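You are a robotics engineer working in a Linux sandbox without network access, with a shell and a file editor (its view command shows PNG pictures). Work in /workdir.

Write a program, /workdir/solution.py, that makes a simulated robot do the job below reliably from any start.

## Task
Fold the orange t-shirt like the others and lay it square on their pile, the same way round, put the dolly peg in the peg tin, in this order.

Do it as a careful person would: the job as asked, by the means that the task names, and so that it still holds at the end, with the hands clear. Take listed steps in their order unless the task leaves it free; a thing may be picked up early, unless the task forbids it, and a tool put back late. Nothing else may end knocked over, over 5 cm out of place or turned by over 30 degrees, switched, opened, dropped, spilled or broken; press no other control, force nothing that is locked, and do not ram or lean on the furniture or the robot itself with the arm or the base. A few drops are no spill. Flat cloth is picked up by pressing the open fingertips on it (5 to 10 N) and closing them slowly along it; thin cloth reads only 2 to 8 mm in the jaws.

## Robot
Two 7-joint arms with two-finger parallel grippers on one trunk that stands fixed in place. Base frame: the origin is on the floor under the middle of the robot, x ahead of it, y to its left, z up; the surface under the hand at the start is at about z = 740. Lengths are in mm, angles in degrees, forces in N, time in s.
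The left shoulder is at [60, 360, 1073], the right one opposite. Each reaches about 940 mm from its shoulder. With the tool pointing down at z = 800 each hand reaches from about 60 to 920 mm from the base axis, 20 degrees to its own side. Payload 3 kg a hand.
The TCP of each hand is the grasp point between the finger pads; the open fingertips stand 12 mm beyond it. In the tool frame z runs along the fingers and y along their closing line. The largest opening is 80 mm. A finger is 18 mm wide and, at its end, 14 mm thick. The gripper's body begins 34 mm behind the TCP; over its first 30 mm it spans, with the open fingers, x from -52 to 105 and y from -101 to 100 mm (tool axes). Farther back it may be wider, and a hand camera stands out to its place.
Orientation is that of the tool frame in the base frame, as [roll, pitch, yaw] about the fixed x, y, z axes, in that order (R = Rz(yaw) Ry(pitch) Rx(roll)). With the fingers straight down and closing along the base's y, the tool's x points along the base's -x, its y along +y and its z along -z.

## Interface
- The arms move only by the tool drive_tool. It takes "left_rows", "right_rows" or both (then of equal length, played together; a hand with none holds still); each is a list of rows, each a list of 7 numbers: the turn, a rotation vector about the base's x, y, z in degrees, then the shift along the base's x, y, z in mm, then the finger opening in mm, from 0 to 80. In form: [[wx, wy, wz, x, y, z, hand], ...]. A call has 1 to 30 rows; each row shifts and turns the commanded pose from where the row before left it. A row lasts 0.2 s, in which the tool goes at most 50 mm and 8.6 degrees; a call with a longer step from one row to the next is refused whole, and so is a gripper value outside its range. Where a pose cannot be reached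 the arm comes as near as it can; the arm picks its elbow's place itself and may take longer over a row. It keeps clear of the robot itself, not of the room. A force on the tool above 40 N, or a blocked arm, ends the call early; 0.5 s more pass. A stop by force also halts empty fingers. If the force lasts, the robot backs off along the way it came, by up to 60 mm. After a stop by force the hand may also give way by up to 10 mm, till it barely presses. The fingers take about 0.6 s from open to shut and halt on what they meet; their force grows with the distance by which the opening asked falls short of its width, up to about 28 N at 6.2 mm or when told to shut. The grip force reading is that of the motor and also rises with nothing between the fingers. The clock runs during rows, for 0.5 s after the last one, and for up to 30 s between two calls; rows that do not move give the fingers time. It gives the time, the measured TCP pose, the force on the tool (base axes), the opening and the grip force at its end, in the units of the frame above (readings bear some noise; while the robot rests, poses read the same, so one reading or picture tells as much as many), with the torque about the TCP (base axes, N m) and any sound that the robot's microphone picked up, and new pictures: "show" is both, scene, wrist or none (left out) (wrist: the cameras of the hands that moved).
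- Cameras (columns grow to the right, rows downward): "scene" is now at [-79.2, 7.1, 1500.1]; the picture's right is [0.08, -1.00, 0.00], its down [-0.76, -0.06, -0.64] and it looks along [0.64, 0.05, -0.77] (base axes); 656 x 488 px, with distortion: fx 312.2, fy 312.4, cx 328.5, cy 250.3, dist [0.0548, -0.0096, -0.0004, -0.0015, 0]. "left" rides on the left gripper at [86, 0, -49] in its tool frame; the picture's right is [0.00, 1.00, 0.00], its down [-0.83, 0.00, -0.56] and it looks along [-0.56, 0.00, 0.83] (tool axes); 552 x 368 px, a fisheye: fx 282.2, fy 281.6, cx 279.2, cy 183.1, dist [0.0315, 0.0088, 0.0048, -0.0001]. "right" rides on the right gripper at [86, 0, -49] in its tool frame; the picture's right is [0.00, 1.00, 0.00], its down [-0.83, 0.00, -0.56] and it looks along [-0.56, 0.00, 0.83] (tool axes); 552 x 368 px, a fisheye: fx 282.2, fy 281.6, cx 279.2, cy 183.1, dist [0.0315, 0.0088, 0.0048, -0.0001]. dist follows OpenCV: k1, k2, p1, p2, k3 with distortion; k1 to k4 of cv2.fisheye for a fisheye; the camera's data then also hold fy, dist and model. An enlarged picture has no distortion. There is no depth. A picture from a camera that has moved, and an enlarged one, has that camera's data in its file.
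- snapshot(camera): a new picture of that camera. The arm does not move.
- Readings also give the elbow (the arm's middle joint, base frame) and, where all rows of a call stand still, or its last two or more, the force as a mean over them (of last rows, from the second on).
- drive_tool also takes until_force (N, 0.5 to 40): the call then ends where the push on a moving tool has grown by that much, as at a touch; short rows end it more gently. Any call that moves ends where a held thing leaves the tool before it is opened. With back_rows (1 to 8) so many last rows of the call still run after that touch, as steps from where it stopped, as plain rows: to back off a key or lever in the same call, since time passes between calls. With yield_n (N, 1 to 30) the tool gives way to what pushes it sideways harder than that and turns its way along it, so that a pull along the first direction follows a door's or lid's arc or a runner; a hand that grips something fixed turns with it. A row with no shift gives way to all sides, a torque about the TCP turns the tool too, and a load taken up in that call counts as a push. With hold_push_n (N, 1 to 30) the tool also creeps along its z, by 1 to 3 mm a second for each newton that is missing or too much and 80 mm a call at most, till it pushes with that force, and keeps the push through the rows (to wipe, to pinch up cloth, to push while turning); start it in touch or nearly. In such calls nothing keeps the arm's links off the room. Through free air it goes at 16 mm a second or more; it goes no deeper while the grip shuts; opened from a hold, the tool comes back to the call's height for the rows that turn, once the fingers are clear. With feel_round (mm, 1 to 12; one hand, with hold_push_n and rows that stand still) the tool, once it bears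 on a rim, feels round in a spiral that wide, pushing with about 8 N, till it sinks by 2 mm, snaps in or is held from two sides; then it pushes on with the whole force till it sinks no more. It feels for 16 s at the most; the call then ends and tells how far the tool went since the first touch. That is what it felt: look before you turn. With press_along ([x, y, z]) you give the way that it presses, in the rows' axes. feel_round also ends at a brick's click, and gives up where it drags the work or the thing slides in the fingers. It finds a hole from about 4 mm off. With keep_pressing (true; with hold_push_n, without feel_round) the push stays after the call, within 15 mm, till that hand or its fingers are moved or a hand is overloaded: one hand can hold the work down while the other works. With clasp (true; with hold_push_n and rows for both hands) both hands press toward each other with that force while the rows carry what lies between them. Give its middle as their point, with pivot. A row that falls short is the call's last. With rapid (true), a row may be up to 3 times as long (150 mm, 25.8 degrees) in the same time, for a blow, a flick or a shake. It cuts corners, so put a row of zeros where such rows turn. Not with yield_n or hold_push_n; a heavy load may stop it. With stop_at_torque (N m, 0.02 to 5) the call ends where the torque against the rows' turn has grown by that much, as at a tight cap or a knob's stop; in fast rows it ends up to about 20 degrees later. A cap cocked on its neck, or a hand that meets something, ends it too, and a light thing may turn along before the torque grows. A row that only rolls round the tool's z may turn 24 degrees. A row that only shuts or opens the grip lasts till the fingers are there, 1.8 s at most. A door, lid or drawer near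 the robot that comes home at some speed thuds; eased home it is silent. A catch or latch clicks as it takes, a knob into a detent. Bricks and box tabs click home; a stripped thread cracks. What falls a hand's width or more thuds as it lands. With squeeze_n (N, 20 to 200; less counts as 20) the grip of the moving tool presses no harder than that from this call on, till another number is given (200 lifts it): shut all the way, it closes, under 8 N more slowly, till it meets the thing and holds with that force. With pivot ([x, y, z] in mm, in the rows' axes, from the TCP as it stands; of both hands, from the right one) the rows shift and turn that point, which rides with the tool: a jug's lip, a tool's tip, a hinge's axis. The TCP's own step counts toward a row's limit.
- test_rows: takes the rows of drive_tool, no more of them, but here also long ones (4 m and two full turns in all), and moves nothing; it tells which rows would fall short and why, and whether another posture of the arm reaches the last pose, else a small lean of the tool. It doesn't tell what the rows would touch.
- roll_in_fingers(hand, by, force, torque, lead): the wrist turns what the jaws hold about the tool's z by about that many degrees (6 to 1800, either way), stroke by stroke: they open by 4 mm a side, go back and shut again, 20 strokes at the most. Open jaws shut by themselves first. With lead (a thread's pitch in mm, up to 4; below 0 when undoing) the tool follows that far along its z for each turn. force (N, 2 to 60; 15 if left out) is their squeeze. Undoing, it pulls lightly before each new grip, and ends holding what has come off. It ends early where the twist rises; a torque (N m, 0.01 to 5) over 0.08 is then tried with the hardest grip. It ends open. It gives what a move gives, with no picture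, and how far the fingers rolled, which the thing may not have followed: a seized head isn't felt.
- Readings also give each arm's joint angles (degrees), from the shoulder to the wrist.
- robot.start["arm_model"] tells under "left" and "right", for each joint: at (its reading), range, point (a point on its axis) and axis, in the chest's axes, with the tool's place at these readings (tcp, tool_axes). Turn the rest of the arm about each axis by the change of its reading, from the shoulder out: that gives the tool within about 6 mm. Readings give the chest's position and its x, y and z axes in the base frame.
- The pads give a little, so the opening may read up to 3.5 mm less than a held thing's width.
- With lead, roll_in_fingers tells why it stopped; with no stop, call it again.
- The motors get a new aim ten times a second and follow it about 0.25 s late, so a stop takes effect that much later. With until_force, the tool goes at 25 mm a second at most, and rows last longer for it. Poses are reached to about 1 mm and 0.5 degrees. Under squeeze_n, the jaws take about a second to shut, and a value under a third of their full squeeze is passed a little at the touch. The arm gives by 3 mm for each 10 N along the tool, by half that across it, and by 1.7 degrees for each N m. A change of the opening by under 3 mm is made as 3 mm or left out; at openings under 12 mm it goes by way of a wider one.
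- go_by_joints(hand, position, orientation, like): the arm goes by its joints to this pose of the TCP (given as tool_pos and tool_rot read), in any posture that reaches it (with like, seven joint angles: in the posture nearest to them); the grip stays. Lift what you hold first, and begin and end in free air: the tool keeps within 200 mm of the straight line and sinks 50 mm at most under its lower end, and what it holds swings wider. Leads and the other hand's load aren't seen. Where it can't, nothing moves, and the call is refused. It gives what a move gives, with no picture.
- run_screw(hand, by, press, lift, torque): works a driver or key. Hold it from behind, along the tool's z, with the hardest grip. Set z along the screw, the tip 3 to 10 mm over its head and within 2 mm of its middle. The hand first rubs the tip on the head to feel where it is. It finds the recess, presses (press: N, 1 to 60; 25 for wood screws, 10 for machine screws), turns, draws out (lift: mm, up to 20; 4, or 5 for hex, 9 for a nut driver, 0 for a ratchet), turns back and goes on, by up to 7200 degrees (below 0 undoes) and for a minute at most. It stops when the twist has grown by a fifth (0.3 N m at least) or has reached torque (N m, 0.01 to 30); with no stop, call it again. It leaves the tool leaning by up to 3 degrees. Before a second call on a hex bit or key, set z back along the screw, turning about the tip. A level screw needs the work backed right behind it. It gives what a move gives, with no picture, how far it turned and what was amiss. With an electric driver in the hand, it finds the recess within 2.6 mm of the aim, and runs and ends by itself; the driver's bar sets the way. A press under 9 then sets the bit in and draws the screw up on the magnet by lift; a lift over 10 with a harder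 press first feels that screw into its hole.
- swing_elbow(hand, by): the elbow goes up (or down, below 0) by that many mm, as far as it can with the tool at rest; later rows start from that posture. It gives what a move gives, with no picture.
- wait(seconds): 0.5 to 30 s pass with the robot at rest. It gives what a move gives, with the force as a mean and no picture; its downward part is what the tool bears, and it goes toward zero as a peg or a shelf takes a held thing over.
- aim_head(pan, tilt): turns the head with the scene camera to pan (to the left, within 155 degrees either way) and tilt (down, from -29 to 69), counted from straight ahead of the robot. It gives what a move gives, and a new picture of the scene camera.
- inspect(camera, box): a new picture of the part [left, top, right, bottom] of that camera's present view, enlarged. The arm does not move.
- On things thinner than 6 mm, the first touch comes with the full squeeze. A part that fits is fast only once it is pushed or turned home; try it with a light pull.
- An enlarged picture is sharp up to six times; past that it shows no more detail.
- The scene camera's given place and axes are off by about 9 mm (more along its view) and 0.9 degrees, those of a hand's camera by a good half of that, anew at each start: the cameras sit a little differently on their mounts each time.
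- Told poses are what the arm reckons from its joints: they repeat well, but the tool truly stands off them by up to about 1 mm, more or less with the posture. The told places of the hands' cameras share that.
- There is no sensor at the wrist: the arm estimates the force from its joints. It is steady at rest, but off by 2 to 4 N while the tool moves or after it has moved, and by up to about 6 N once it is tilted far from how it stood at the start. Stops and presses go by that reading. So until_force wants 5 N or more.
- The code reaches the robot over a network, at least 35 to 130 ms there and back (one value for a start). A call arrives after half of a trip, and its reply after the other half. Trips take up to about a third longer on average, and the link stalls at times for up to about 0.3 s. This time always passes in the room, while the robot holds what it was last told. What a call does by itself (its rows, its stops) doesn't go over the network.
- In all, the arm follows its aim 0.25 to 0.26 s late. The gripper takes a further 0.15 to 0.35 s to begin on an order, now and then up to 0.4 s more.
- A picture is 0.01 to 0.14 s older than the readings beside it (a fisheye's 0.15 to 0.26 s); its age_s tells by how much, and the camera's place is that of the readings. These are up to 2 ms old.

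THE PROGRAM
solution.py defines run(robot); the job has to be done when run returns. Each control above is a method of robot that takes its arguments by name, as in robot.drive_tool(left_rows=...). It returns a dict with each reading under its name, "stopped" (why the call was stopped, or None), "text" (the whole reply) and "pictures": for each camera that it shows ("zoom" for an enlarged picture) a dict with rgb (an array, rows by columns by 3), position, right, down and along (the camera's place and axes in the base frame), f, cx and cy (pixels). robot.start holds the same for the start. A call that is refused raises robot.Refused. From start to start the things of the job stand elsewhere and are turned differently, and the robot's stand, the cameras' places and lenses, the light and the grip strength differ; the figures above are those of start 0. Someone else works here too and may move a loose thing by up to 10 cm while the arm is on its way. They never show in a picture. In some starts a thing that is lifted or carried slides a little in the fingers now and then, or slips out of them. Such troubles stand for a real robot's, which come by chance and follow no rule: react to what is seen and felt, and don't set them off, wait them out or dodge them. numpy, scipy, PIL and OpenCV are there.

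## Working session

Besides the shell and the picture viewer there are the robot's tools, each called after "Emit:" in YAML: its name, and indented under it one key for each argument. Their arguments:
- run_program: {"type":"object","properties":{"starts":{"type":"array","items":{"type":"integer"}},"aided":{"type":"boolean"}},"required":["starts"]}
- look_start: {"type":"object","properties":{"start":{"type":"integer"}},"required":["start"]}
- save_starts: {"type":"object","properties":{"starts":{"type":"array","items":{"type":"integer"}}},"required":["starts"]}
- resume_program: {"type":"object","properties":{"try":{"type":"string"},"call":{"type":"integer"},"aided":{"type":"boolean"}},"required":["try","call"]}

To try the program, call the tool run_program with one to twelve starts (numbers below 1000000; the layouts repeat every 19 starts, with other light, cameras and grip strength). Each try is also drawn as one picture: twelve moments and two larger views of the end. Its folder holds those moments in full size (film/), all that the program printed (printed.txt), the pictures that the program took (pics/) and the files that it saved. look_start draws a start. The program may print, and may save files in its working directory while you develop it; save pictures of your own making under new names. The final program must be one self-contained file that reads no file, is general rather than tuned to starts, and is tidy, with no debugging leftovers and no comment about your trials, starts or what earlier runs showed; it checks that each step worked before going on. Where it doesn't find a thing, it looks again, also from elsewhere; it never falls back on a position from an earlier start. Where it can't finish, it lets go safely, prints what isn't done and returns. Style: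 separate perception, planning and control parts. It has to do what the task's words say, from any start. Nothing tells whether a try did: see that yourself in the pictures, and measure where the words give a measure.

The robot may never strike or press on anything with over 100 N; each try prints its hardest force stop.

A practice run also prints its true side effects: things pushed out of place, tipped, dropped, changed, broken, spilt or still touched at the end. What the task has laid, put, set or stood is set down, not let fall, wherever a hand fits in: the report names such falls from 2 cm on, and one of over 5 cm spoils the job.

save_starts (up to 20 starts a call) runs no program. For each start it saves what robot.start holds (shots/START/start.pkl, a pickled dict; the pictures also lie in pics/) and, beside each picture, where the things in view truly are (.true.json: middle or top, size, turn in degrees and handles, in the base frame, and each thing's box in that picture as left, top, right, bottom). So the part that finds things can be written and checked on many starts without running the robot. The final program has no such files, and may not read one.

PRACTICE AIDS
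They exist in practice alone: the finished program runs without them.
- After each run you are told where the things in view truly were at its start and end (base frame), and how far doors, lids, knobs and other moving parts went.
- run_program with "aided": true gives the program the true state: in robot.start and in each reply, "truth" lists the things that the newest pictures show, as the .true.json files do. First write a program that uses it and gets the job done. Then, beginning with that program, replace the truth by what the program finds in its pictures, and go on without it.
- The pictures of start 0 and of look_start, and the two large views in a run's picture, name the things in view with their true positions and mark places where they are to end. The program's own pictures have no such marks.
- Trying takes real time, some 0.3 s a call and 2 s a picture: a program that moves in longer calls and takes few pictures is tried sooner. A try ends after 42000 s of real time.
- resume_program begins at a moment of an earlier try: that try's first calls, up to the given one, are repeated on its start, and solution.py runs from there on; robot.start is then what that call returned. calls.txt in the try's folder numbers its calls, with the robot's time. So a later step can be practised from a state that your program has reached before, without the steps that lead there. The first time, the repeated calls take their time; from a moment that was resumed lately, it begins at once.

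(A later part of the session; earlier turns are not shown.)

Emit:
run_program:
  starts: [266,268,269,270,271,272,273,276,277,279,281,284]
  aided: true

```text
start 266: the program ran to its end; ended at 1769 s after 753 calls; force stops 0; side effects: none; picture: runs/038_start266/film.png
truly, at the start (base frame, mm): orange t-shirt middle [475.0, 360.0, 770.0], its own corners (two of the hem, then the upper outer ends) [[449.0, 379.0, 746.0], [436.0, 357.0, 746.0], [477.0, 270.0, 745.0], [394.0, 445.0, 745.0]], the middle of its top edge [497.0, 403.0, 745.0], 25% lying open; dolly peg middle [739.0, 318.0, 748.0], turned -33.0 degrees; peg tin top [719.0, -389.0, 744.0], turned -93.0 degrees; shallow laundry basket middle [461.0, 349.0, 765.0], turned -97.0 degrees; blue two-by-two brick middle [483.0, 601.0, 752.0], turned 87.0 degrees; yellow two-by-two brick middle [366.0, 570.0, 752.0], turned 94.0 degrees; clear blue two-by-two brick middle [486.0, 664.0, 752.0], turned -94.0 degrees; blue two-by-four brick middle [364.0, 646.0, 752.0], turned -91.0 degrees; red two-by-four brick middle [545.0, 704.0, 752.0], turned 91.0 degrees; peg tin middle [719.0, -389.0, 755.0], turned -93.0 degrees; black two-by-two brick middle [482.0, 723.0, 752.0], turned 94.0 degrees; yellow two-by-two brick middle [426.0, 721.0, 752.0], turned -92.0 degrees; leaflet middle [986.0, -175.0, 873.0], turned 90.0 degrees; yellow two-by-two brick middle [364.0, 721.0, 752.0], turned 86.0 degrees; folded green t-shirt middle [442.0, -390.0, 771.0], turned -88.0 degrees; folded red t-shirt middle [453.0, -385.0, 750.0], turned -90.0 degrees
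truly, at the end (base frame, mm): orange t-shirt middle [423.0, -392.0, 797.0], its own corners (two of the hem, then the upper outer ends) [[480.0, -366.0, 788.0], [498.0, -415.0, 784.0], [404.0, -450.0, 790.0], [410.0, -346.0, 795.0]], the middle of its top edge [531.0, -387.0, 783.0], 26% lying open; dolly peg middle [719.0, -390.0, 752.0], turned -93.0 degrees; peg tin top [719.0, -389.0, 744.0], turned -93.0 degrees; yellow two-by-two brick middle [366.0, 570.0, 752.0], turned 94.0 degrees; blue two-by-four brick middle [364.0, 646.0, 752.0], turned -91.0 degrees; yellow two-by-two brick middle [364.0, 721.0, 752.0], turned 86.0 degrees; yellow two-by-two brick middle [426.0, 721.0, 752.0], turned -92.0 degrees; blue two-by-two brick middle [483.0, 601.0, 752.0], turned 87.0 degrees; clear blue two-by-two brick middle [486.0, 664.0, 752.0], turned -94.0 degrees; black two-by-two brick middle [482.0, 723.0, 752.0], turned 94.0 degrees; folded green t-shirt middle [442.0, -390.0, 771.0], turned -88.0 degrees; folded red t-shirt middle [453.0, -385.0, 750.0], turned -90.0 degrees; red two-by-four brick middle [545.0, 704.0, 752.0], turned 91.0 degrees; shallow laundry basket middle [461.0, 349.0, 765.0], turned -97.0 degrees; grey base plate middle [451.0, 877.0, 745.0], turned 90.0 degrees
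Setback: the shirt is not folded neatly: its size is wrong
Setback: what was held has slipped out of the fingers
Setback: the shirt could not be pinched with both hands
Setback: the shirt does not come to lie flat

start 268: the program ran to its end; ended at 1734 s after 755 calls; force stops 0; side effects: none; picture: runs/038_start268/film.png
truly, at the start (base frame, mm): orange t-shirt middle [596.0, 414.0, 770.0], its own corners (two of the hem, then the upper outer ends) [[568.0, 432.0, 746.0], [557.0, 409.0, 746.0], [604.0, 325.0, 745.0], [508.0, 494.0, 745.0]], the middle of its top edge [614.0, 460.0, 745.0], 25% lying open; dolly peg middle [740.0, 235.0, 748.0], turned -168.0 degrees; peg tin top [814.0, -405.0, 744.0], turned -77.0 degrees; shallow laundry basket middle [582.0, 403.0, 765.0], turned -93.0 degrees; yellow two-by-two brick middle [466.0, 569.0, 752.0], turned 94.0 degrees; blue two-by-two brick middle [583.0, 601.0, 752.0], turned 87.0 degrees; blue two-by-four brick middle [464.0, 646.0, 752.0], turned -91.0 degrees; clear blue two-by-two brick middle [586.0, 664.0, 752.0], turned -94.0 degrees; folded green t-shirt middle [544.0, -406.0, 771.0], turned -93.0 degrees; folded red t-shirt middle [554.0, -405.0, 750.0], turned -95.0 degrees
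truly, at the end (base frame, mm): orange t-shirt middle [530.0, -410.0, 796.0], its own corners (two of the hem, then the upper outer ends) [[617.0, -393.0, 788.0], [628.0, -426.0, 790.0], [463.0, -414.0, 800.0], [534.0, -441.0, 794.0]], the middle of its top edge [641.0, -417.0, 788.0], 25% lying open; dolly peg middle [813.0, -404.0, 752.0], turned -77.0 degrees; peg tin top [814.0, -405.0, 744.0], turned -77.0 degrees; yellow two-by-two brick middle [466.0, 569.0, 752.0], turned 94.0 degrees; blue two-by-four brick middle [464.0, 646.0, 752.0], turned -91.0 degrees; yellow two-by-two brick middle [464.0, 720.0, 752.0], turned 86.0 degrees; yellow two-by-two brick middle [526.0, 721.0, 752.0], turned -92.0 degrees; blue two-by-two brick middle [583.0, 601.0, 752.0], turned 87.0 degrees; folded green t-shirt middle [544.0, -406.0, 771.0], turned -93.0 degrees; clear blue two-by-two brick middle [586.0, 664.0, 752.0], turned -94.0 degrees; black two-by-two brick middle [582.0, 723.0, 752.0], turned 94.0 degrees; folded red t-shirt middle [554.0, -405.0, 750.0], turned -95.0 degrees
Setback: the shirt's sides are not folded in straight
Setback: the shirt does not come to lie flat
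Setback: the orange shirt is not in sight
Setback: the shirt is not folded neatly: its collar is not in the middle
solution.py:1745: RuntimeWarning: invalid value encountered in divide
  d = p.slide / length(p.slide) * p.width / 2
solution.py:1719: RuntimeWarning: invalid value encountered in cast
  if len(points): cv2.polylines(im, [np.round(s.grid.cells(points)).astype(np.int32)], closed, colour, 2)
Setback: the orange shirt is not in sight

start 269: the program ran to its end; ended at 3217 s after 1469 calls; force stops 0; side effects: none; picture: runs/038_start269/film.png
truly, at the start (base frame, mm): orange t-shirt middle [499.0, 87.0, 770.0], its own corners (two of the hem, then the upper outer ends) [[468.0, 99.0, 746.0], [461.0, 74.0, 746.0], [523.0, 0.0, 745.0], [397.0, 148.0, 745.0]], the middle of its top edge [508.0, 134.0, 745.0], 25% lying open; dolly peg middle [774.0, 2.0, 748.0], turned -132.0 degrees; peg tin top [745.0, -639.0, 744.0], turned -110.0 degrees; shallow laundry basket middle [488.0, 73.0, 765.0], turned -82.0 degrees; blue two-by-two brick middle [483.0, 301.0, 752.0], turned 87.0 degrees; yellow two-by-two brick middle [366.0, 270.0, 752.0], turned 94.0 degrees; clear blue two-by-two brick middle [486.0, 364.0, 752.0], turned -94.0 degrees; blue two-by-four brick middle [364.0, 346.0, 752.0], turned -91.0 degrees
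truly, at the end (base frame, mm): orange t-shirt middle [430.0, -727.0, 794.0], its own corners (two of the hem, then the upper outer ends) [[504.0, -687.0, 790.0], [503.0, -767.0, 793.0], [446.0, -817.0, 794.0], [448.0, -774.0, 799.0]], the middle of its top edge [541.0, -732.0, 783.0], 28% lying open; dolly peg middle [759.0, -598.0, 770.0], turned -108.0 degrees; peg tin top [746.0, -638.0, 744.0], turned -110.0 degrees; folded green t-shirt middle [446.0, -722.0, 771.0], turned -88.0 degrees; grey base plate middle [451.0, 577.0, 745.0], turned 90.0 degrees; yellow two-by-two brick middle [364.0, 421.0, 752.0], turned 86.0 degrees; folded red t-shirt middle [456.0, -718.0, 750.0], turned -91.0 degrees; yellow two-by-two brick middle [426.0, 421.0, 752.0], turned -92.0 degrees; black two-by-two brick middle [482.0, 423.0, 752.0], turned 94.0 degrees; blue two-by-four brick middle [364.0, 346.0, 752.0], turned -91.0 degrees; clear blue two-by-two brick middle [486.0, 364.0, 752.0], turned -94.0 degrees; red two-by-four brick middle [545.0, 404.0, 752.0], turned 91.0 degrees
Setback: the shirt is not folded neatly: its size is wrong
solution.py:1745: RuntimeWarning: invalid value encountered in divide
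  d = p.slide / length(p.slide) * p.width / 2
solution.py:1719: RuntimeWarning: invalid value encountered in cast
  if len(points): cv2.polylines(im, [np.round(s.grid.cells(points)).astype(np.int32)], closed, colour, 2)
Setback: what was held has slipped out of the fingers
Setback: what was held has slipped out of the fingers
Setback: what was held has slipped out of the fingers
Setback: what was held has slipped out of the fingers
Setback: what was held has slipped out of the fingers
Setback: what was held has slipped out of the fingers
Setback: what was held has slipped out of the fingers
Setback: what was held has slipped out of the fingers
Setback: what was held has slipped out of the fingers
Setback: what was held has slipped out of the fingers
Setback: what was held has slipped out of the fingers
Setback: what was held has slipped out of the fingers
Setback: the shirt does not come to lie flat
Setback: what was held has slipped out of the fingers
Setback: what was held has slipped out of the fingers
Setback: what was held has slipped out of the fingers
Setback: what was held has slipped out of the fingers
Setback: what was held has slipped out of the fingers
Setback: what was held has slipped out of the fingers
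Setback: what was held has slipped out of the fingers
Setback: what was held has slipped out of the fingers
Setback: what was held has slipped out of the fingers
Setback: what was held has slipped out of the fingers
Setback: what was held has slipped out of the fingers
Setback: what was held has slipped out of the fingers
Setback: the shirt does not come to lie flat
Not done: the orange shirt does not lie neatly folded on the pile
Setback: no hand gets at both the peg and its tin
Setback: the dolly peg is not in sight
Setback: the dolly peg is not in sight
Setback: the dolly peg is not in sight
Not done: the dolly peg is not in its tin

start 270: the program ran to its end; ended at 1381 s after 586 calls; force stops 1, the hardest at 65 N; side effects: none; picture: runs/038_start270/film.png
truly, at the start (base frame, mm): orange t-shirt middle [424.0, 53.0, 770.0], its own corners (two of the hem, then the upper outer ends) [[396.0, 70.0, 746.0], [385.0, 47.0, 746.0], [434.0, -37.0, 745.0], [335.0, 131.0, 745.0]], the middle of its top edge [441.0, 99.0, 745.0], 25% lying open; dolly peg middle [650.0, -79.0, 748.0], turned -1.0 degrees; peg tin top [698.0, -649.0, 744.0], turned -93.0 degrees; shallow laundry basket middle [411.0, 41.0, 765.0], turned -91.0 degrees; yellow two-by-two brick middle [316.0, 219.0, 752.0], turned 94.0 degrees; blue two-by-two brick middle [433.0, 251.0, 752.0], turned 87.0 degrees; peg tin middle [698.0, -649.0, 755.0], turned -93.0 degrees; folded green t-shirt middle [401.0, -739.0, 771.0], turned -87.0 degrees; blue two-by-four brick middle [314.0, 296.0, 752.0], turned -91.0 degrees; clear blue two-by-two brick middle [436.0, 314.0, 752.0], turned -94.0 degrees; folded red t-shirt middle [412.0, -734.0, 750.0], turned -89.0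 degrees
truly, at the end (base frame, mm): orange t-shirt middle [377.0, -741.0, 796.0], its own corners (two of the hem, then the upper outer ends) [[453.0, -706.0, 792.0], [457.0, -759.0, 792.0], [356.0, -783.0, 792.0], [381.0, -679.0, 790.0]], the middle of its top edge [495.0, -746.0, 783.0], 28% lying open; dolly peg middle [699.0, -644.0, 752.0], turned 86.0 degrees; peg tin top [698.0, -649.0, 744.0], turned -93.0 degrees; folded green t-shirt middle [401.0, -740.0, 771.0], turned -87.0 degrees; grey base plate middle [401.0, 527.0, 745.0], turned 90.0 degrees; folded red t-shirt middle [412.0, -734.0, 750.0], turned -89.0 degrees; yellow two-by-two brick middle [314.0, 370.0, 752.0], turned 86.0 degrees; yellow two-by-two brick middle [376.0, 371.0, 752.0], turned -92.0 degrees; black two-by-two brick middle [432.0, 373.0, 752.0], turned 94.0 degrees; blue two-by-four brick middle [314.0, 296.0, 752.0], turned -91.0 degrees; red two-by-four brick middle [496.0, 354.0, 752.0], turned 91.0 degrees; clear blue two-by-two brick middle [436.0, 314.0, 752.0], turned -94.0 degrees
Setback: a hand does not get to its place
Setback: a hand does not get to its place
Setback: the shirt's shoulders could not be pinched
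Setback: stopped in row 16 (left hand): the force on the tool passed its limit at 65 N (the readings are from after the stop); the commanded pose is now the measured one
Setback: a hand does not get to its place
Setback: a hand does not get to its place
Setback: the shirt's shoulders could not be pinched

start 271: the program ran to its end; ended at 2195 s after 914 calls; force stops 0; side effects: none; picture: runs/038_start271/film.png
truly, at the start (base frame, mm): orange t-shirt middle [421.0, 205.0, 770.0], its own corners (two of the hem, then the upper outer ends) [[396.0, 225.0, 746.0], [382.0, 203.0, 746.0], [420.0, 115.0, 745.0], [343.0, 293.0, 745.0]], the middle of its top edge [444.0, 248.0, 745.0], 24% lying open; dolly peg middle [602.0, 137.0, 748.0], turned -119.0 degrees; peg tin top [629.0, -454.0, 744.0], turned -100.0 degrees; shallow laundry basket middle [407.0, 194.0, 765.0], turned -99.0 degrees; blue two-by-two brick middle [433.0, 451.0, 752.0], turned 87.0 degrees; yellow two-by-two brick middle [316.0, 419.0, 752.0], turned 94.0 degrees; clear blue two-by-two brick middle [436.0, 514.0, 752.0], turned -94.0 degrees; peg tin middle [629.0, -454.0, 755.0], turned -100.0 degrees
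truly, at the end (base frame, mm): orange t-shirt middle [613.0, -132.0, 757.0], its own corners (two of the hem, then the upper outer ends) [[673.0, -92.0, 745.0], [684.0, -139.0, 749.0], [636.0, -110.0, 769.0], [584.0, -79.0, 751.0]], the middle of its top edge [723.0, -86.0, 744.0], 25% lying open; dolly peg middle [627.0, -455.0, 752.0], turned -100.0 degrees; peg tin top [629.0, -454.0, 744.0], turned -100.0 degrees; folded green t-shirt middle [399.0, -563.0, 771.0], turned -92.0 degrees; yellow two-by-two brick middle [314.0, 570.0, 752.0], turned 86.0 degrees; yellow two-by-two brick middle [376.0, 571.0, 752.0], turned -92.0 degrees; blue two-by-four brick middle [314.0, 496.0, 752.0], turned -91.0 degrees; folded red t-shirt middle [409.0, -562.0, 750.0], turned -95.0 degrees; black two-by-two brick middle [432.0, 573.0, 752.0], turned 94.0 degrees; clear blue two-by-two brick middle [436.0, 514.0, 752.0], turned -94.0 degrees; grey base plate middle [401.0, 727.0, 745.0], turned 90.0 degrees; yellow two-by-two brick middle [316.0, 419.0, 752.0], turned 94.0 degrees; blue two-by-two brick middle [433.0, 451.0, 752.0], turned 87.0 degrees; red two-by-four brick middle [496.0, 554.0, 752.0], turned 91.0 degrees
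Setback: what was held has slipped out of the fingers
Setback: the shirt could not be pinched with both hands
Setback: the shirt could not be pinched with both hands
Setback: the shirt's shoulders could not be pinched
Setback: the shirt is not folded neatly: its collar is not in the middle
Setback: the shirt could not be pinched with both hands
Setback: the shirt is not folded neatly: its collar is not in the middle
Setback: the shirt's sides are not folded in straight
Setback: the shirt is not folded neatly: its collar is not in the middle
Not done: the orange shirt does not lie neatly folded on the pile

start 272: the program ran to its end; ended at 747 s after 339 calls; force stops 0; side effects: none; picture: runs/038_start272/film.png
truly, at the start (base frame, mm): orange t-shirt middle [565.0, 413.0, 770.0], its own corners (two of the hem, then the upper outer ends) [[535.0, 426.0, 746.0], [527.0, 402.0, 746.0], [585.0, 325.0, 745.0], [467.0, 480.0, 745.0]], the middle of its top edge [577.0, 460.0, 745.0], 25% lying open; dolly peg middle [760.0, 419.0, 748.0], turned 105.0 degrees; peg tin top [856.0, -358.0, 744.0], turned -79.0 degrees; shallow laundry basket middle [553.0, 399.0, 765.0], turned -85.0 degrees; yellow two-by-two brick middle [466.0, 570.0, 752.0], turned 94.0 degrees; blue two-by-two brick middle [583.0, 601.0, 752.0], turned 87.0 degrees; blue two-by-four brick middle [464.0, 646.0, 752.0], turned -91.0 degrees; clear blue two-by-two brick middle [586.0, 664.0, 752.0], turned -94.0 degrees; folded green t-shirt middle [540.0, -402.0, 771.0], turned -88.0 degrees; folded red t-shirt middle [551.0, -397.0, 750.0], turned -90.0 degrees
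truly, at the end (base frame, mm): orange t-shirt middle [518.0, -407.0, 795.0], its own corners (two of the hem, then the upper outer ends) [[598.0, -369.0, 791.0], [606.0, -418.0, 791.0], [521.0, -389.0, 796.0], [487.0, -467.0, 790.0]], the middle of its top edge [629.0, -382.0, 783.0], 26% lying open; dolly peg middle [859.0, -356.0, 752.0], turned 102.0 degrees; peg tin top [856.0, -358.0, 744.0], turned -79.0 degrees; yellow two-by-two brick middle [466.0, 570.0, 752.0], turned 94.0 degrees; blue two-by-four brick middle [464.0, 646.0, 752.0], turned -91.0 degrees; yellow two-by-two brick middle [464.0, 721.0, 752.0], turned 86.0 degrees; yellow two-by-two brick middle [526.0, 721.0, 752.0], turned -92.0 degrees; blue two-by-two brick middle [583.0, 601.0, 752.0], turned 87.0 degrees; clear blue two-by-two brick middle [586.0, 664.0, 752.0], turned -94.0 degrees; folded green t-shirt middle [540.0, -402.0, 771.0], turned -88.0 degrees; black two-by-two brick middle [582.0, 723.0, 752.0], turned 94.0 degrees; folded red t-shirt middle [551.0, -397.0, 750.0], turned -90.0 degrees; shallow laundry basket middle [553.0, 399.0, 765.0], turned -85.0 degrees
Setback: stopped in row 6 (left hand): the arm was blocked (arm near the other arm); the commanded pose is now the measured one
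Setback: the shirt is not folded neatly: its size is wrong, its collar is not in the middle

start 273: the program ran to its end; ended at 1413 s after 640 calls; force stops 2, the hardest at 64 N; side effects: none; picture: runs/038_start273/film.png
truly, at the start (base frame, mm): orange t-shirt middle [542.0, 218.0, 770.0], its own corners (two of the hem, then the upper outer ends) [[512.0, 230.0, 746.0], [504.0, 205.0, 746.0], [566.0, 131.0, 745.0], [441.0, 280.0, 745.0]], the middle of its top edge [551.0, 265.0, 745.0], 25% lying open; dolly peg middle [803.0, 256.0, 748.0], turned -41.0 degrees; peg tin top [763.0, -512.0, 744.0], turned -63.0 degrees; shallow laundry basket middle [531.0, 204.0, 765.0], turned -82.0 degrees; blue two-by-two brick middle [533.0, 451.0, 752.0], turned 87.0 degrees; yellow two-by-two brick middle [416.0, 420.0, 752.0], turned 94.0 degrees; folded green t-shirt middle [496.0, -548.0, 771.0], turned -85.0 degrees
truly, at the end (base frame, mm): orange t-shirt middle [477.0, -548.0, 796.0], its own corners (two of the hem, then the upper outer ends) [[573.0, -527.0, 786.0], [574.0, -573.0, 790.0], [509.0, -536.0, 790.0], [487.0, -554.0, 799.0]], the middle of its top edge [593.0, -519.0, 789.0], 26% lying open; dolly peg middle [764.0, -511.0, 752.0], turned -62.0 degrees; peg tin top [763.0, -512.0, 744.0], turned -63.0 degrees; yellow two-by-two brick middle [414.0, 571.0, 752.0], turned 86.0 degrees; blue two-by-four brick middle [414.0, 496.0, 752.0], turned -91.0 degrees; folded green t-shirt middle [495.0, -549.0, 771.0], turned -85.0 degrees; yellow two-by-two brick middle [476.0, 571.0, 752.0], turned -92.0 degrees; folded red t-shirt middle [508.0, -541.0, 750.0], turned -88.0 degrees; yellow two-by-two brick middle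 [416.0, 420.0, 752.0], turned 94.0 degrees; black two-by-two brick middle [532.0, 573.0, 752.0], turned 94.0 degrees; grey base plate middle [501.0, 727.0, 745.0], turned 90.0 degrees; clear blue two-by-two brick middle [536.0, 514.0, 752.0], turned -94.0 degrees; blue two-by-two brick middle [533.0, 451.0, 752.0], turned 87.0 degrees; red two-by-four brick middle [595.0, 554.0, 752.0], turned 91.0 degrees
Setback: the shirt is not folded neatly: its collar is not in the middle
Setback: stopped in row 16 (left hand): the force on the tool passed its limit at 62 N (the readings are from after the stop); the commanded pose is now the measured one
Setback: the shirt does not lie square on the pile
solution.py:1745: RuntimeWarning: invalid value encountered in divide
  d = p.slide / length(p.slide) * p.width / 2
solution.py:1719: RuntimeWarning: invalid value encountered in cast
  if len(points): cv2.polylines(im, [np.round(s.grid.cells(points)).astype(np.int32)], closed, colour, 2)
Setback: the orange shirt is not in sight
Setback: stopped in row 8 (right hand): the arm was blocked (arm near the other arm); the commanded pose is now the measured one
Setback: the dolly peg is not in sight

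start 276: the program ran to its end; ended at 447 s after 205 calls; force stops 0; side effects: none; picture: runs/038_start276/film.png
truly, at the start (base frame, mm): orange t-shirt middle [567.0, 354.0, 770.0], its own corners (two of the hem, then the upper outer ends) [[537.0, 368.0, 746.0], [529.0, 343.0, 746.0], [588.0, 266.0, 745.0], [469.0, 420.0, 745.0]], the middle of its top edge [578.0, 401.0, 745.0], 25% lying open; dolly peg middle [760.0, 307.0, 748.0], turned 47.0 degrees; peg tin top [864.0, -400.0, 744.0], turned -108.0 degrees; shallow laundry basket middle [555.0, 341.0, 765.0], turned -84.0 degrees; yellow two-by-two brick middle [466.0, 569.0, 752.0], turned 94.0 degrees; blue two-by-two brick middle [583.0, 601.0, 752.0], turned 87.0 degrees
truly, at the end (base frame, mm): orange t-shirt middle [521.0, -417.0, 795.0], its own corners (two of the hem, then the upper outer ends) [[602.0, -386.0, 790.0], [608.0, -432.0, 796.0], [511.0, -424.0, 788.0], [545.0, -401.0, 789.0]], the middle of its top edge [630.0, -408.0, 783.0], 26% lying open; dolly peg middle [865.0, -400.0, 752.0], turned 72.0 degrees; peg tin top [864.0, -400.0, 744.0], turned -108.0 degrees; yellow two-by-two brick middle [466.0, 569.0, 752.0], turned 94.0 degrees; blue two-by-four brick middle [464.0, 646.0, 752.0], turned -91.0 degrees; yellow two-by-two brick middle [464.0, 720.0, 752.0], turned 86.0 degrees; yellow two-by-two brick middle [526.0, 721.0, 752.0], turned -92.0 degrees; blue two-by-two brick middle [583.0, 601.0, 752.0], turned 87.0 degrees; folded green t-shirt middle [539.0, -413.0, 771.0], turned -89.0 degrees; clear blue two-by-two brick middle [586.0, 664.0, 752.0], turned -94.0 degrees; black two-by-two brick middle [582.0, 723.0, 752.0], turned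 94.0 degrees; folded red t-shirt middle [550.0, -409.0, 750.0], turned -91.0 degrees

start 277: the program ran to its end; ended at 1012 s after 435 calls; force stops 0; side effects: none; picture: runs/038_start277/film.png
truly, at the start (base frame, mm): orange t-shirt middle [556.0, 470.0, 770.0], its own corners (two of the hem, then the upper outer ends) [[532.0, 493.0, 746.0], [516.0, 472.0, 746.0], [545.0, 380.0, 745.0], [486.0, 565.0, 745.0]], the middle of its top edge [582.0, 510.0, 745.0], 25% lying open; dolly peg middle [762.0, 455.0, 748.0], turned -142.0 degrees; peg tin top [744.0, -221.0, 744.0], turned -90.0 degrees; shallow laundry basket middle [540.0, 461.0, 765.0], turned -104.0 degrees; yellow two-by-two brick middle [366.0, 669.0, 752.0], turned 94.0 degrees; blue two-by-two brick middle [483.0, 701.0, 752.0], turned 87.0 degrees; blue two-by-four brick middle [364.0, 746.0, 752.0], turned -91.0 degrees; clear blue two-by-two brick middle [486.0, 764.0, 752.0], turned -94.0 degrees; folded green t-shirt middle [448.0, -298.0, 771.0], turned -85.0 degrees
truly, at the end (base frame, mm): orange t-shirt middle [435.0, -303.0, 797.0], its own corners (two of the hem, then the upper outer ends) [[500.0, -278.0, 790.0], [506.0, -305.0, 797.0], [455.0, -361.0, 792.0], [446.0, -356.0, 806.0]], the middle of its top edge [552.0, -279.0, 787.0], 25% lying open; dolly peg middle [743.0, -222.0, 752.0], turned -90.0 degrees; peg tin top [744.0, -221.0, 744.0], turned -90.0 degrees; yellow two-by-two brick middle [366.0, 669.0, 752.0], turned 94.0 degrees; blue two-by-four brick middle [364.0, 746.0, 752.0], turned -91.0 degrees; blue two-by-two brick middle [483.0, 701.0, 752.0], turned 87.0 degrees; yellow two-by-two brick middle [364.0, 820.0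, 752.0], turned 86.0 degrees; clear blue two-by-two brick middle [486.0, 764.0, 752.0], turned -94.0 degrees; yellow two-by-two brick middle [426.0, 821.0, 752.0], turned -92.0 degrees; shallow laundry basket middle [545.0, 455.0, 765.0], turned -103.0 degrees; black two-by-two brick middle [482.0, 823.0, 752.0], turned 94.0 degrees; folded green t-shirt middle [448.0, -298.0, 771.0], turned -85.0 degrees; red two-by-four brick middle [546.0, 804.0, 752.0], turned 91.0 degrees
Setback: the shirt is not folded neatly: its size is wrong

start 279: the program ran to its end; ended at 2009 s after 829 calls; force stops 0; side effects: none; picture: runs/038_start279/film.png
truly, at the start (base frame, mm): orange t-shirt middle [420.0, 314.0, 770.0], its own corners (two of the hem, then the upper outer ends) [[391.0, 328.0, 746.0], [382.0, 303.0, 746.0], [440.0, 226.0, 745.0], [322.0, 381.0, 745.0]], the middle of its top edge [432.0, 361.0, 745.0], 25% lying open; dolly peg middle [609.0, 197.0, 748.0], turned 19.0 degrees; peg tin top [681.0, -467.0, 744.0], turned -74.0 degrees; shallow laundry basket middle [409.0, 300.0, 765.0], turned -85.0 degrees; blue two-by-two brick middle [433.0, 551.0, 752.0], turned 87.0 degrees; yellow two-by-two brick middle [316.0, 519.0, 752.0], turned 94.0 degrees; clear blue two-by-two brick middle [436.0, 614.0, 752.0], turned -94.0 degrees
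truly, at the end (base frame, mm): orange t-shirt middle [582.0, -32.0, 763.0], its own corners (two of the hem, then the upper outer ends) [[591.0, 61.0, 749.0], [612.0, 56.0, 742.0], [489.0, 1.0, 756.0], [532.0, -19.0, 774.0]], the middle of its top edge [562.0, -175.0, 742.0], 25% lying open; dolly peg middle [679.0, -466.0, 752.0], turned 106.0 degrees; peg tin top [681.0, -467.0, 744.0], turned -74.0 degrees; blue two-by-four brick middle [314.0, 596.0, 752.0], turned -91.0 degrees; yellow two-by-two brick middle [314.0, 670.0, 752.0], turned 86.0 degrees; yellow two-by-two brick middle [316.0, 519.0, 752.0], turned 94.0 degrees; yellow two-by-two brick middle [376.0, 671.0, 752.0], turned -92.0 degrees; clear blue two-by-two brick middle [436.0, 614.0, 752.0], turned -94.0 degrees; blue two-by-two brick middle [433.0, 551.0, 752.0], turned 87.0 degrees; folded green t-shirt middle [400.0, -451.0, 771.0], turned -89.0 degrees; black two-by-two brick middle [432.0, 673.0, 752.0], turned 94.0 degrees; folded red t-shirt middle [410.0, -447.0, 750.0], turned -92.0 degrees; red two-by-four brick middle [496.0, 654.0, 752.0], turned 91.0 degrees; grey base plate middle [401.0, 827.0, 745.0], turned 90.0 degrees; shallow laundry basket middle [409.0, 300.0, 765.0], turned -85.0 degrees
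Setback: the shirt is not folded neatly: its collar is not in the middle
Setback: what was held has slipped out of the fingers
Setback: the shirt's sides are not folded in straight
Setback: what was held has slipped out of the fingers
Setback: the shirt does not come to lie flat
Not done: the orange shirt does not lie neatly folded on the pile

start 281: the program ran to its end; ended at 773 s after 350 calls; force stops 0; side effects: none; picture: runs/038_start281/film.png
truly, at the start (base frame, mm): orange t-shirt middle [542.0, 176.0, 770.0], its own corners (two of the hem, then the upper outer ends) [[513.0, 193.0, 746.0], [503.0, 169.0, 746.0], [554.0, 87.0, 745.0], [450.0, 251.0, 745.0]], the middle of its top edge [558.0, 222.0, 745.0], 25% lying open; dolly peg middle [736.0, 169.0, 748.0], turned 68.0 degrees; peg tin top [693.0, -548.0, 744.0], turned -60.0 degrees; shallow laundry basket middle [529.0, 164.0, 765.0], turned -89.0 degrees; blue two-by-two brick middle [483.0, 401.0, 752.0], turned 87.0 degrees; clear blue two-by-two brick middle [486.0, 464.0, 752.0], turned -94.0 degrees; yellow two-by-two brick middle [366.0, 370.0, 752.0], turned 94.0 degrees; red two-by-four brick middle [545.0, 504.0, 752.0], turned 91.0 degrees
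truly, at the end (base frame, mm): orange t-shirt middle [420.0, -627.0, 794.0], its own corners (two of the hem, then the upper outer ends) [[505.0, -619.0, 791.0], [492.0, -666.0, 790.0], [419.0, -628.0, 787.0], [391.0, -607.0, 796.0]], the middle of its top edge [547.0, -620.0, 783.0], 29% lying open; dolly peg middle [692.0, -545.0, 752.0], turned -59.0 degrees; peg tin top [693.0, -548.0, 744.0], turned -60.0 degrees; folded green t-shirt middle [439.0, -624.0, 771.0], turned -89.0 degrees; yellow two-by-two brick middle [364.0, 521.0, 752.0], turned 86.0 degrees; yellow two-by-two brick middle [426.0, 521.0, 752.0], turned -92.0 degrees; folded red t-shirt middle [449.0, -620.0, 750.0], turned -91.0 degrees; blue two-by-four brick middle [364.0, 446.0, 752.0], turned -91.0 degrees; grey base plate middle [451.0, 677.0, 745.0], turned 90.0 degrees; black two-by-two brick middle [482.0, 523.0, 752.0], turned 94.0 degrees; clear blue two-by-two brick middle [486.0, 464.0, 752.0], turned -94.0 degrees; yellow two-by-two brick middle [366.0, 370.0, 752.0], turned 94.0 degrees; red two-by-four brick middle [545.0, 504.0, 752.0], turned 91.0 degrees; blue two-by-two brick middle [483.0, 401.0, 752.0], turned 87.0 degrees
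Setback: the shirt could not be pinched with both hands
Setback: the shirt could not be pinched with both hands
Setback: the shirt's shoulders could not be pinched

start 284: the program ran to its end; ended at 1958 s after 841 calls; force stops 0; side effects: none; picture: runs/038_start284/film.png
truly, at the start (base frame, mm): orange t-shirt middle [523.0, 339.0, 770.0], its own corners (two of the hem, then the upper outer ends) [[494.0, 353.0, 746.0], [484.0, 329.0, 746.0], [540.0, 250.0, 745.0], [428.0, 409.0, 745.0]], the middle of its top edge [536.0, 385.0, 745.0], 25% lying open; dolly peg middle [700.0, 282.0, 748.0], turned -138.0 degrees; peg tin top [785.0, -486.0, 744.0], turned -111.0 degrees; shallow laundry basket middle [511.0, 326.0, 765.0], turned -87.0 degrees; yellow two-by-two brick middle [416.0, 520.0, 752.0], turned 94.0 degrees; blue two-by-two brick middle [533.0, 551.0, 752.0], turned 87.0 degrees; folded green t-shirt middle [503.0, -450.0, 771.0], turned -90.0 degrees; folded red t-shirt middle [514.0, -447.0, 750.0], turned -93.0 degrees; blue two-by-four brick middle [414.0, 596.0, 752.0], turned -91.0 degrees
truly, at the end (base frame, mm): orange t-shirt middle [483.0, -453.0, 796.0], its own corners (two of the hem, then the upper outer ends) [[562.0, -414.0, 791.0], [561.0, -482.0, 792.0], [460.0, -455.0, 786.0], [479.0, -468.0, 794.0]], the middle of its top edge [600.0, -467.0, 783.0], 26% lying open; dolly peg middle [785.0, -485.0, 752.0], turned -111.0 degrees; peg tin top [785.0, -486.0, 744.0], turned -111.0 degrees; blue two-by-four brick middle [414.0, 596.0, 752.0], turned -91.0 degrees; yellow two-by-two brick middle [414.0, 671.0, 752.0], turned 86.0 degrees; yellow two-by-two brick middle [416.0, 520.0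, 752.0], turned 94.0 degrees; yellow two-by-two brick middle [476.0, 671.0, 752.0], turned -92.0 degrees; folded green t-shirt middle [503.0, -450.0, 771.0], turned -90.0 degrees; clear blue two-by-two brick middle [536.0, 614.0, 752.0], turned -94.0 degrees; blue two-by-two brick middle [533.0, 551.0, 752.0], turned 87.0 degrees; black two-by-two brick middle [532.0, 673.0, 752.0], turned 94.0 degrees; folded red t-shirt middle [513.0, -447.0, 750.0], turned -93.0 degrees; red two-by-four brick middle [595.0, 654.0, 752.0], turned 91.0 degrees; grey base plate middle [501.0, 827.0, 745.0], turned 90.0 degrees
Setback: the shirt's sides are not folded in straight
Setback: the shirt is not folded neatly: its size is wrong
solution.py:1745: RuntimeWarning: invalid value encountered in divide
  d = p.slide / length(p.slide) * p.width / 2
solution.py:1719: RuntimeWarning: invalid value encountered in cast
  if len(points): cv2.polylines(im, [np.round(s.grid.cells(points)).astype(np.int32)], closed, colour, 2)
Setback: the shirt could not be pinched with both hands
Setback: the shirt could not be pinched with both hands
Setback: the shirt is not folded neatly: its size is wrong
Setback: the shirt is not folded neatly: its size is wrong, it is not square, something sticks out
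Setback: what was held has slipped out of the fingers
```

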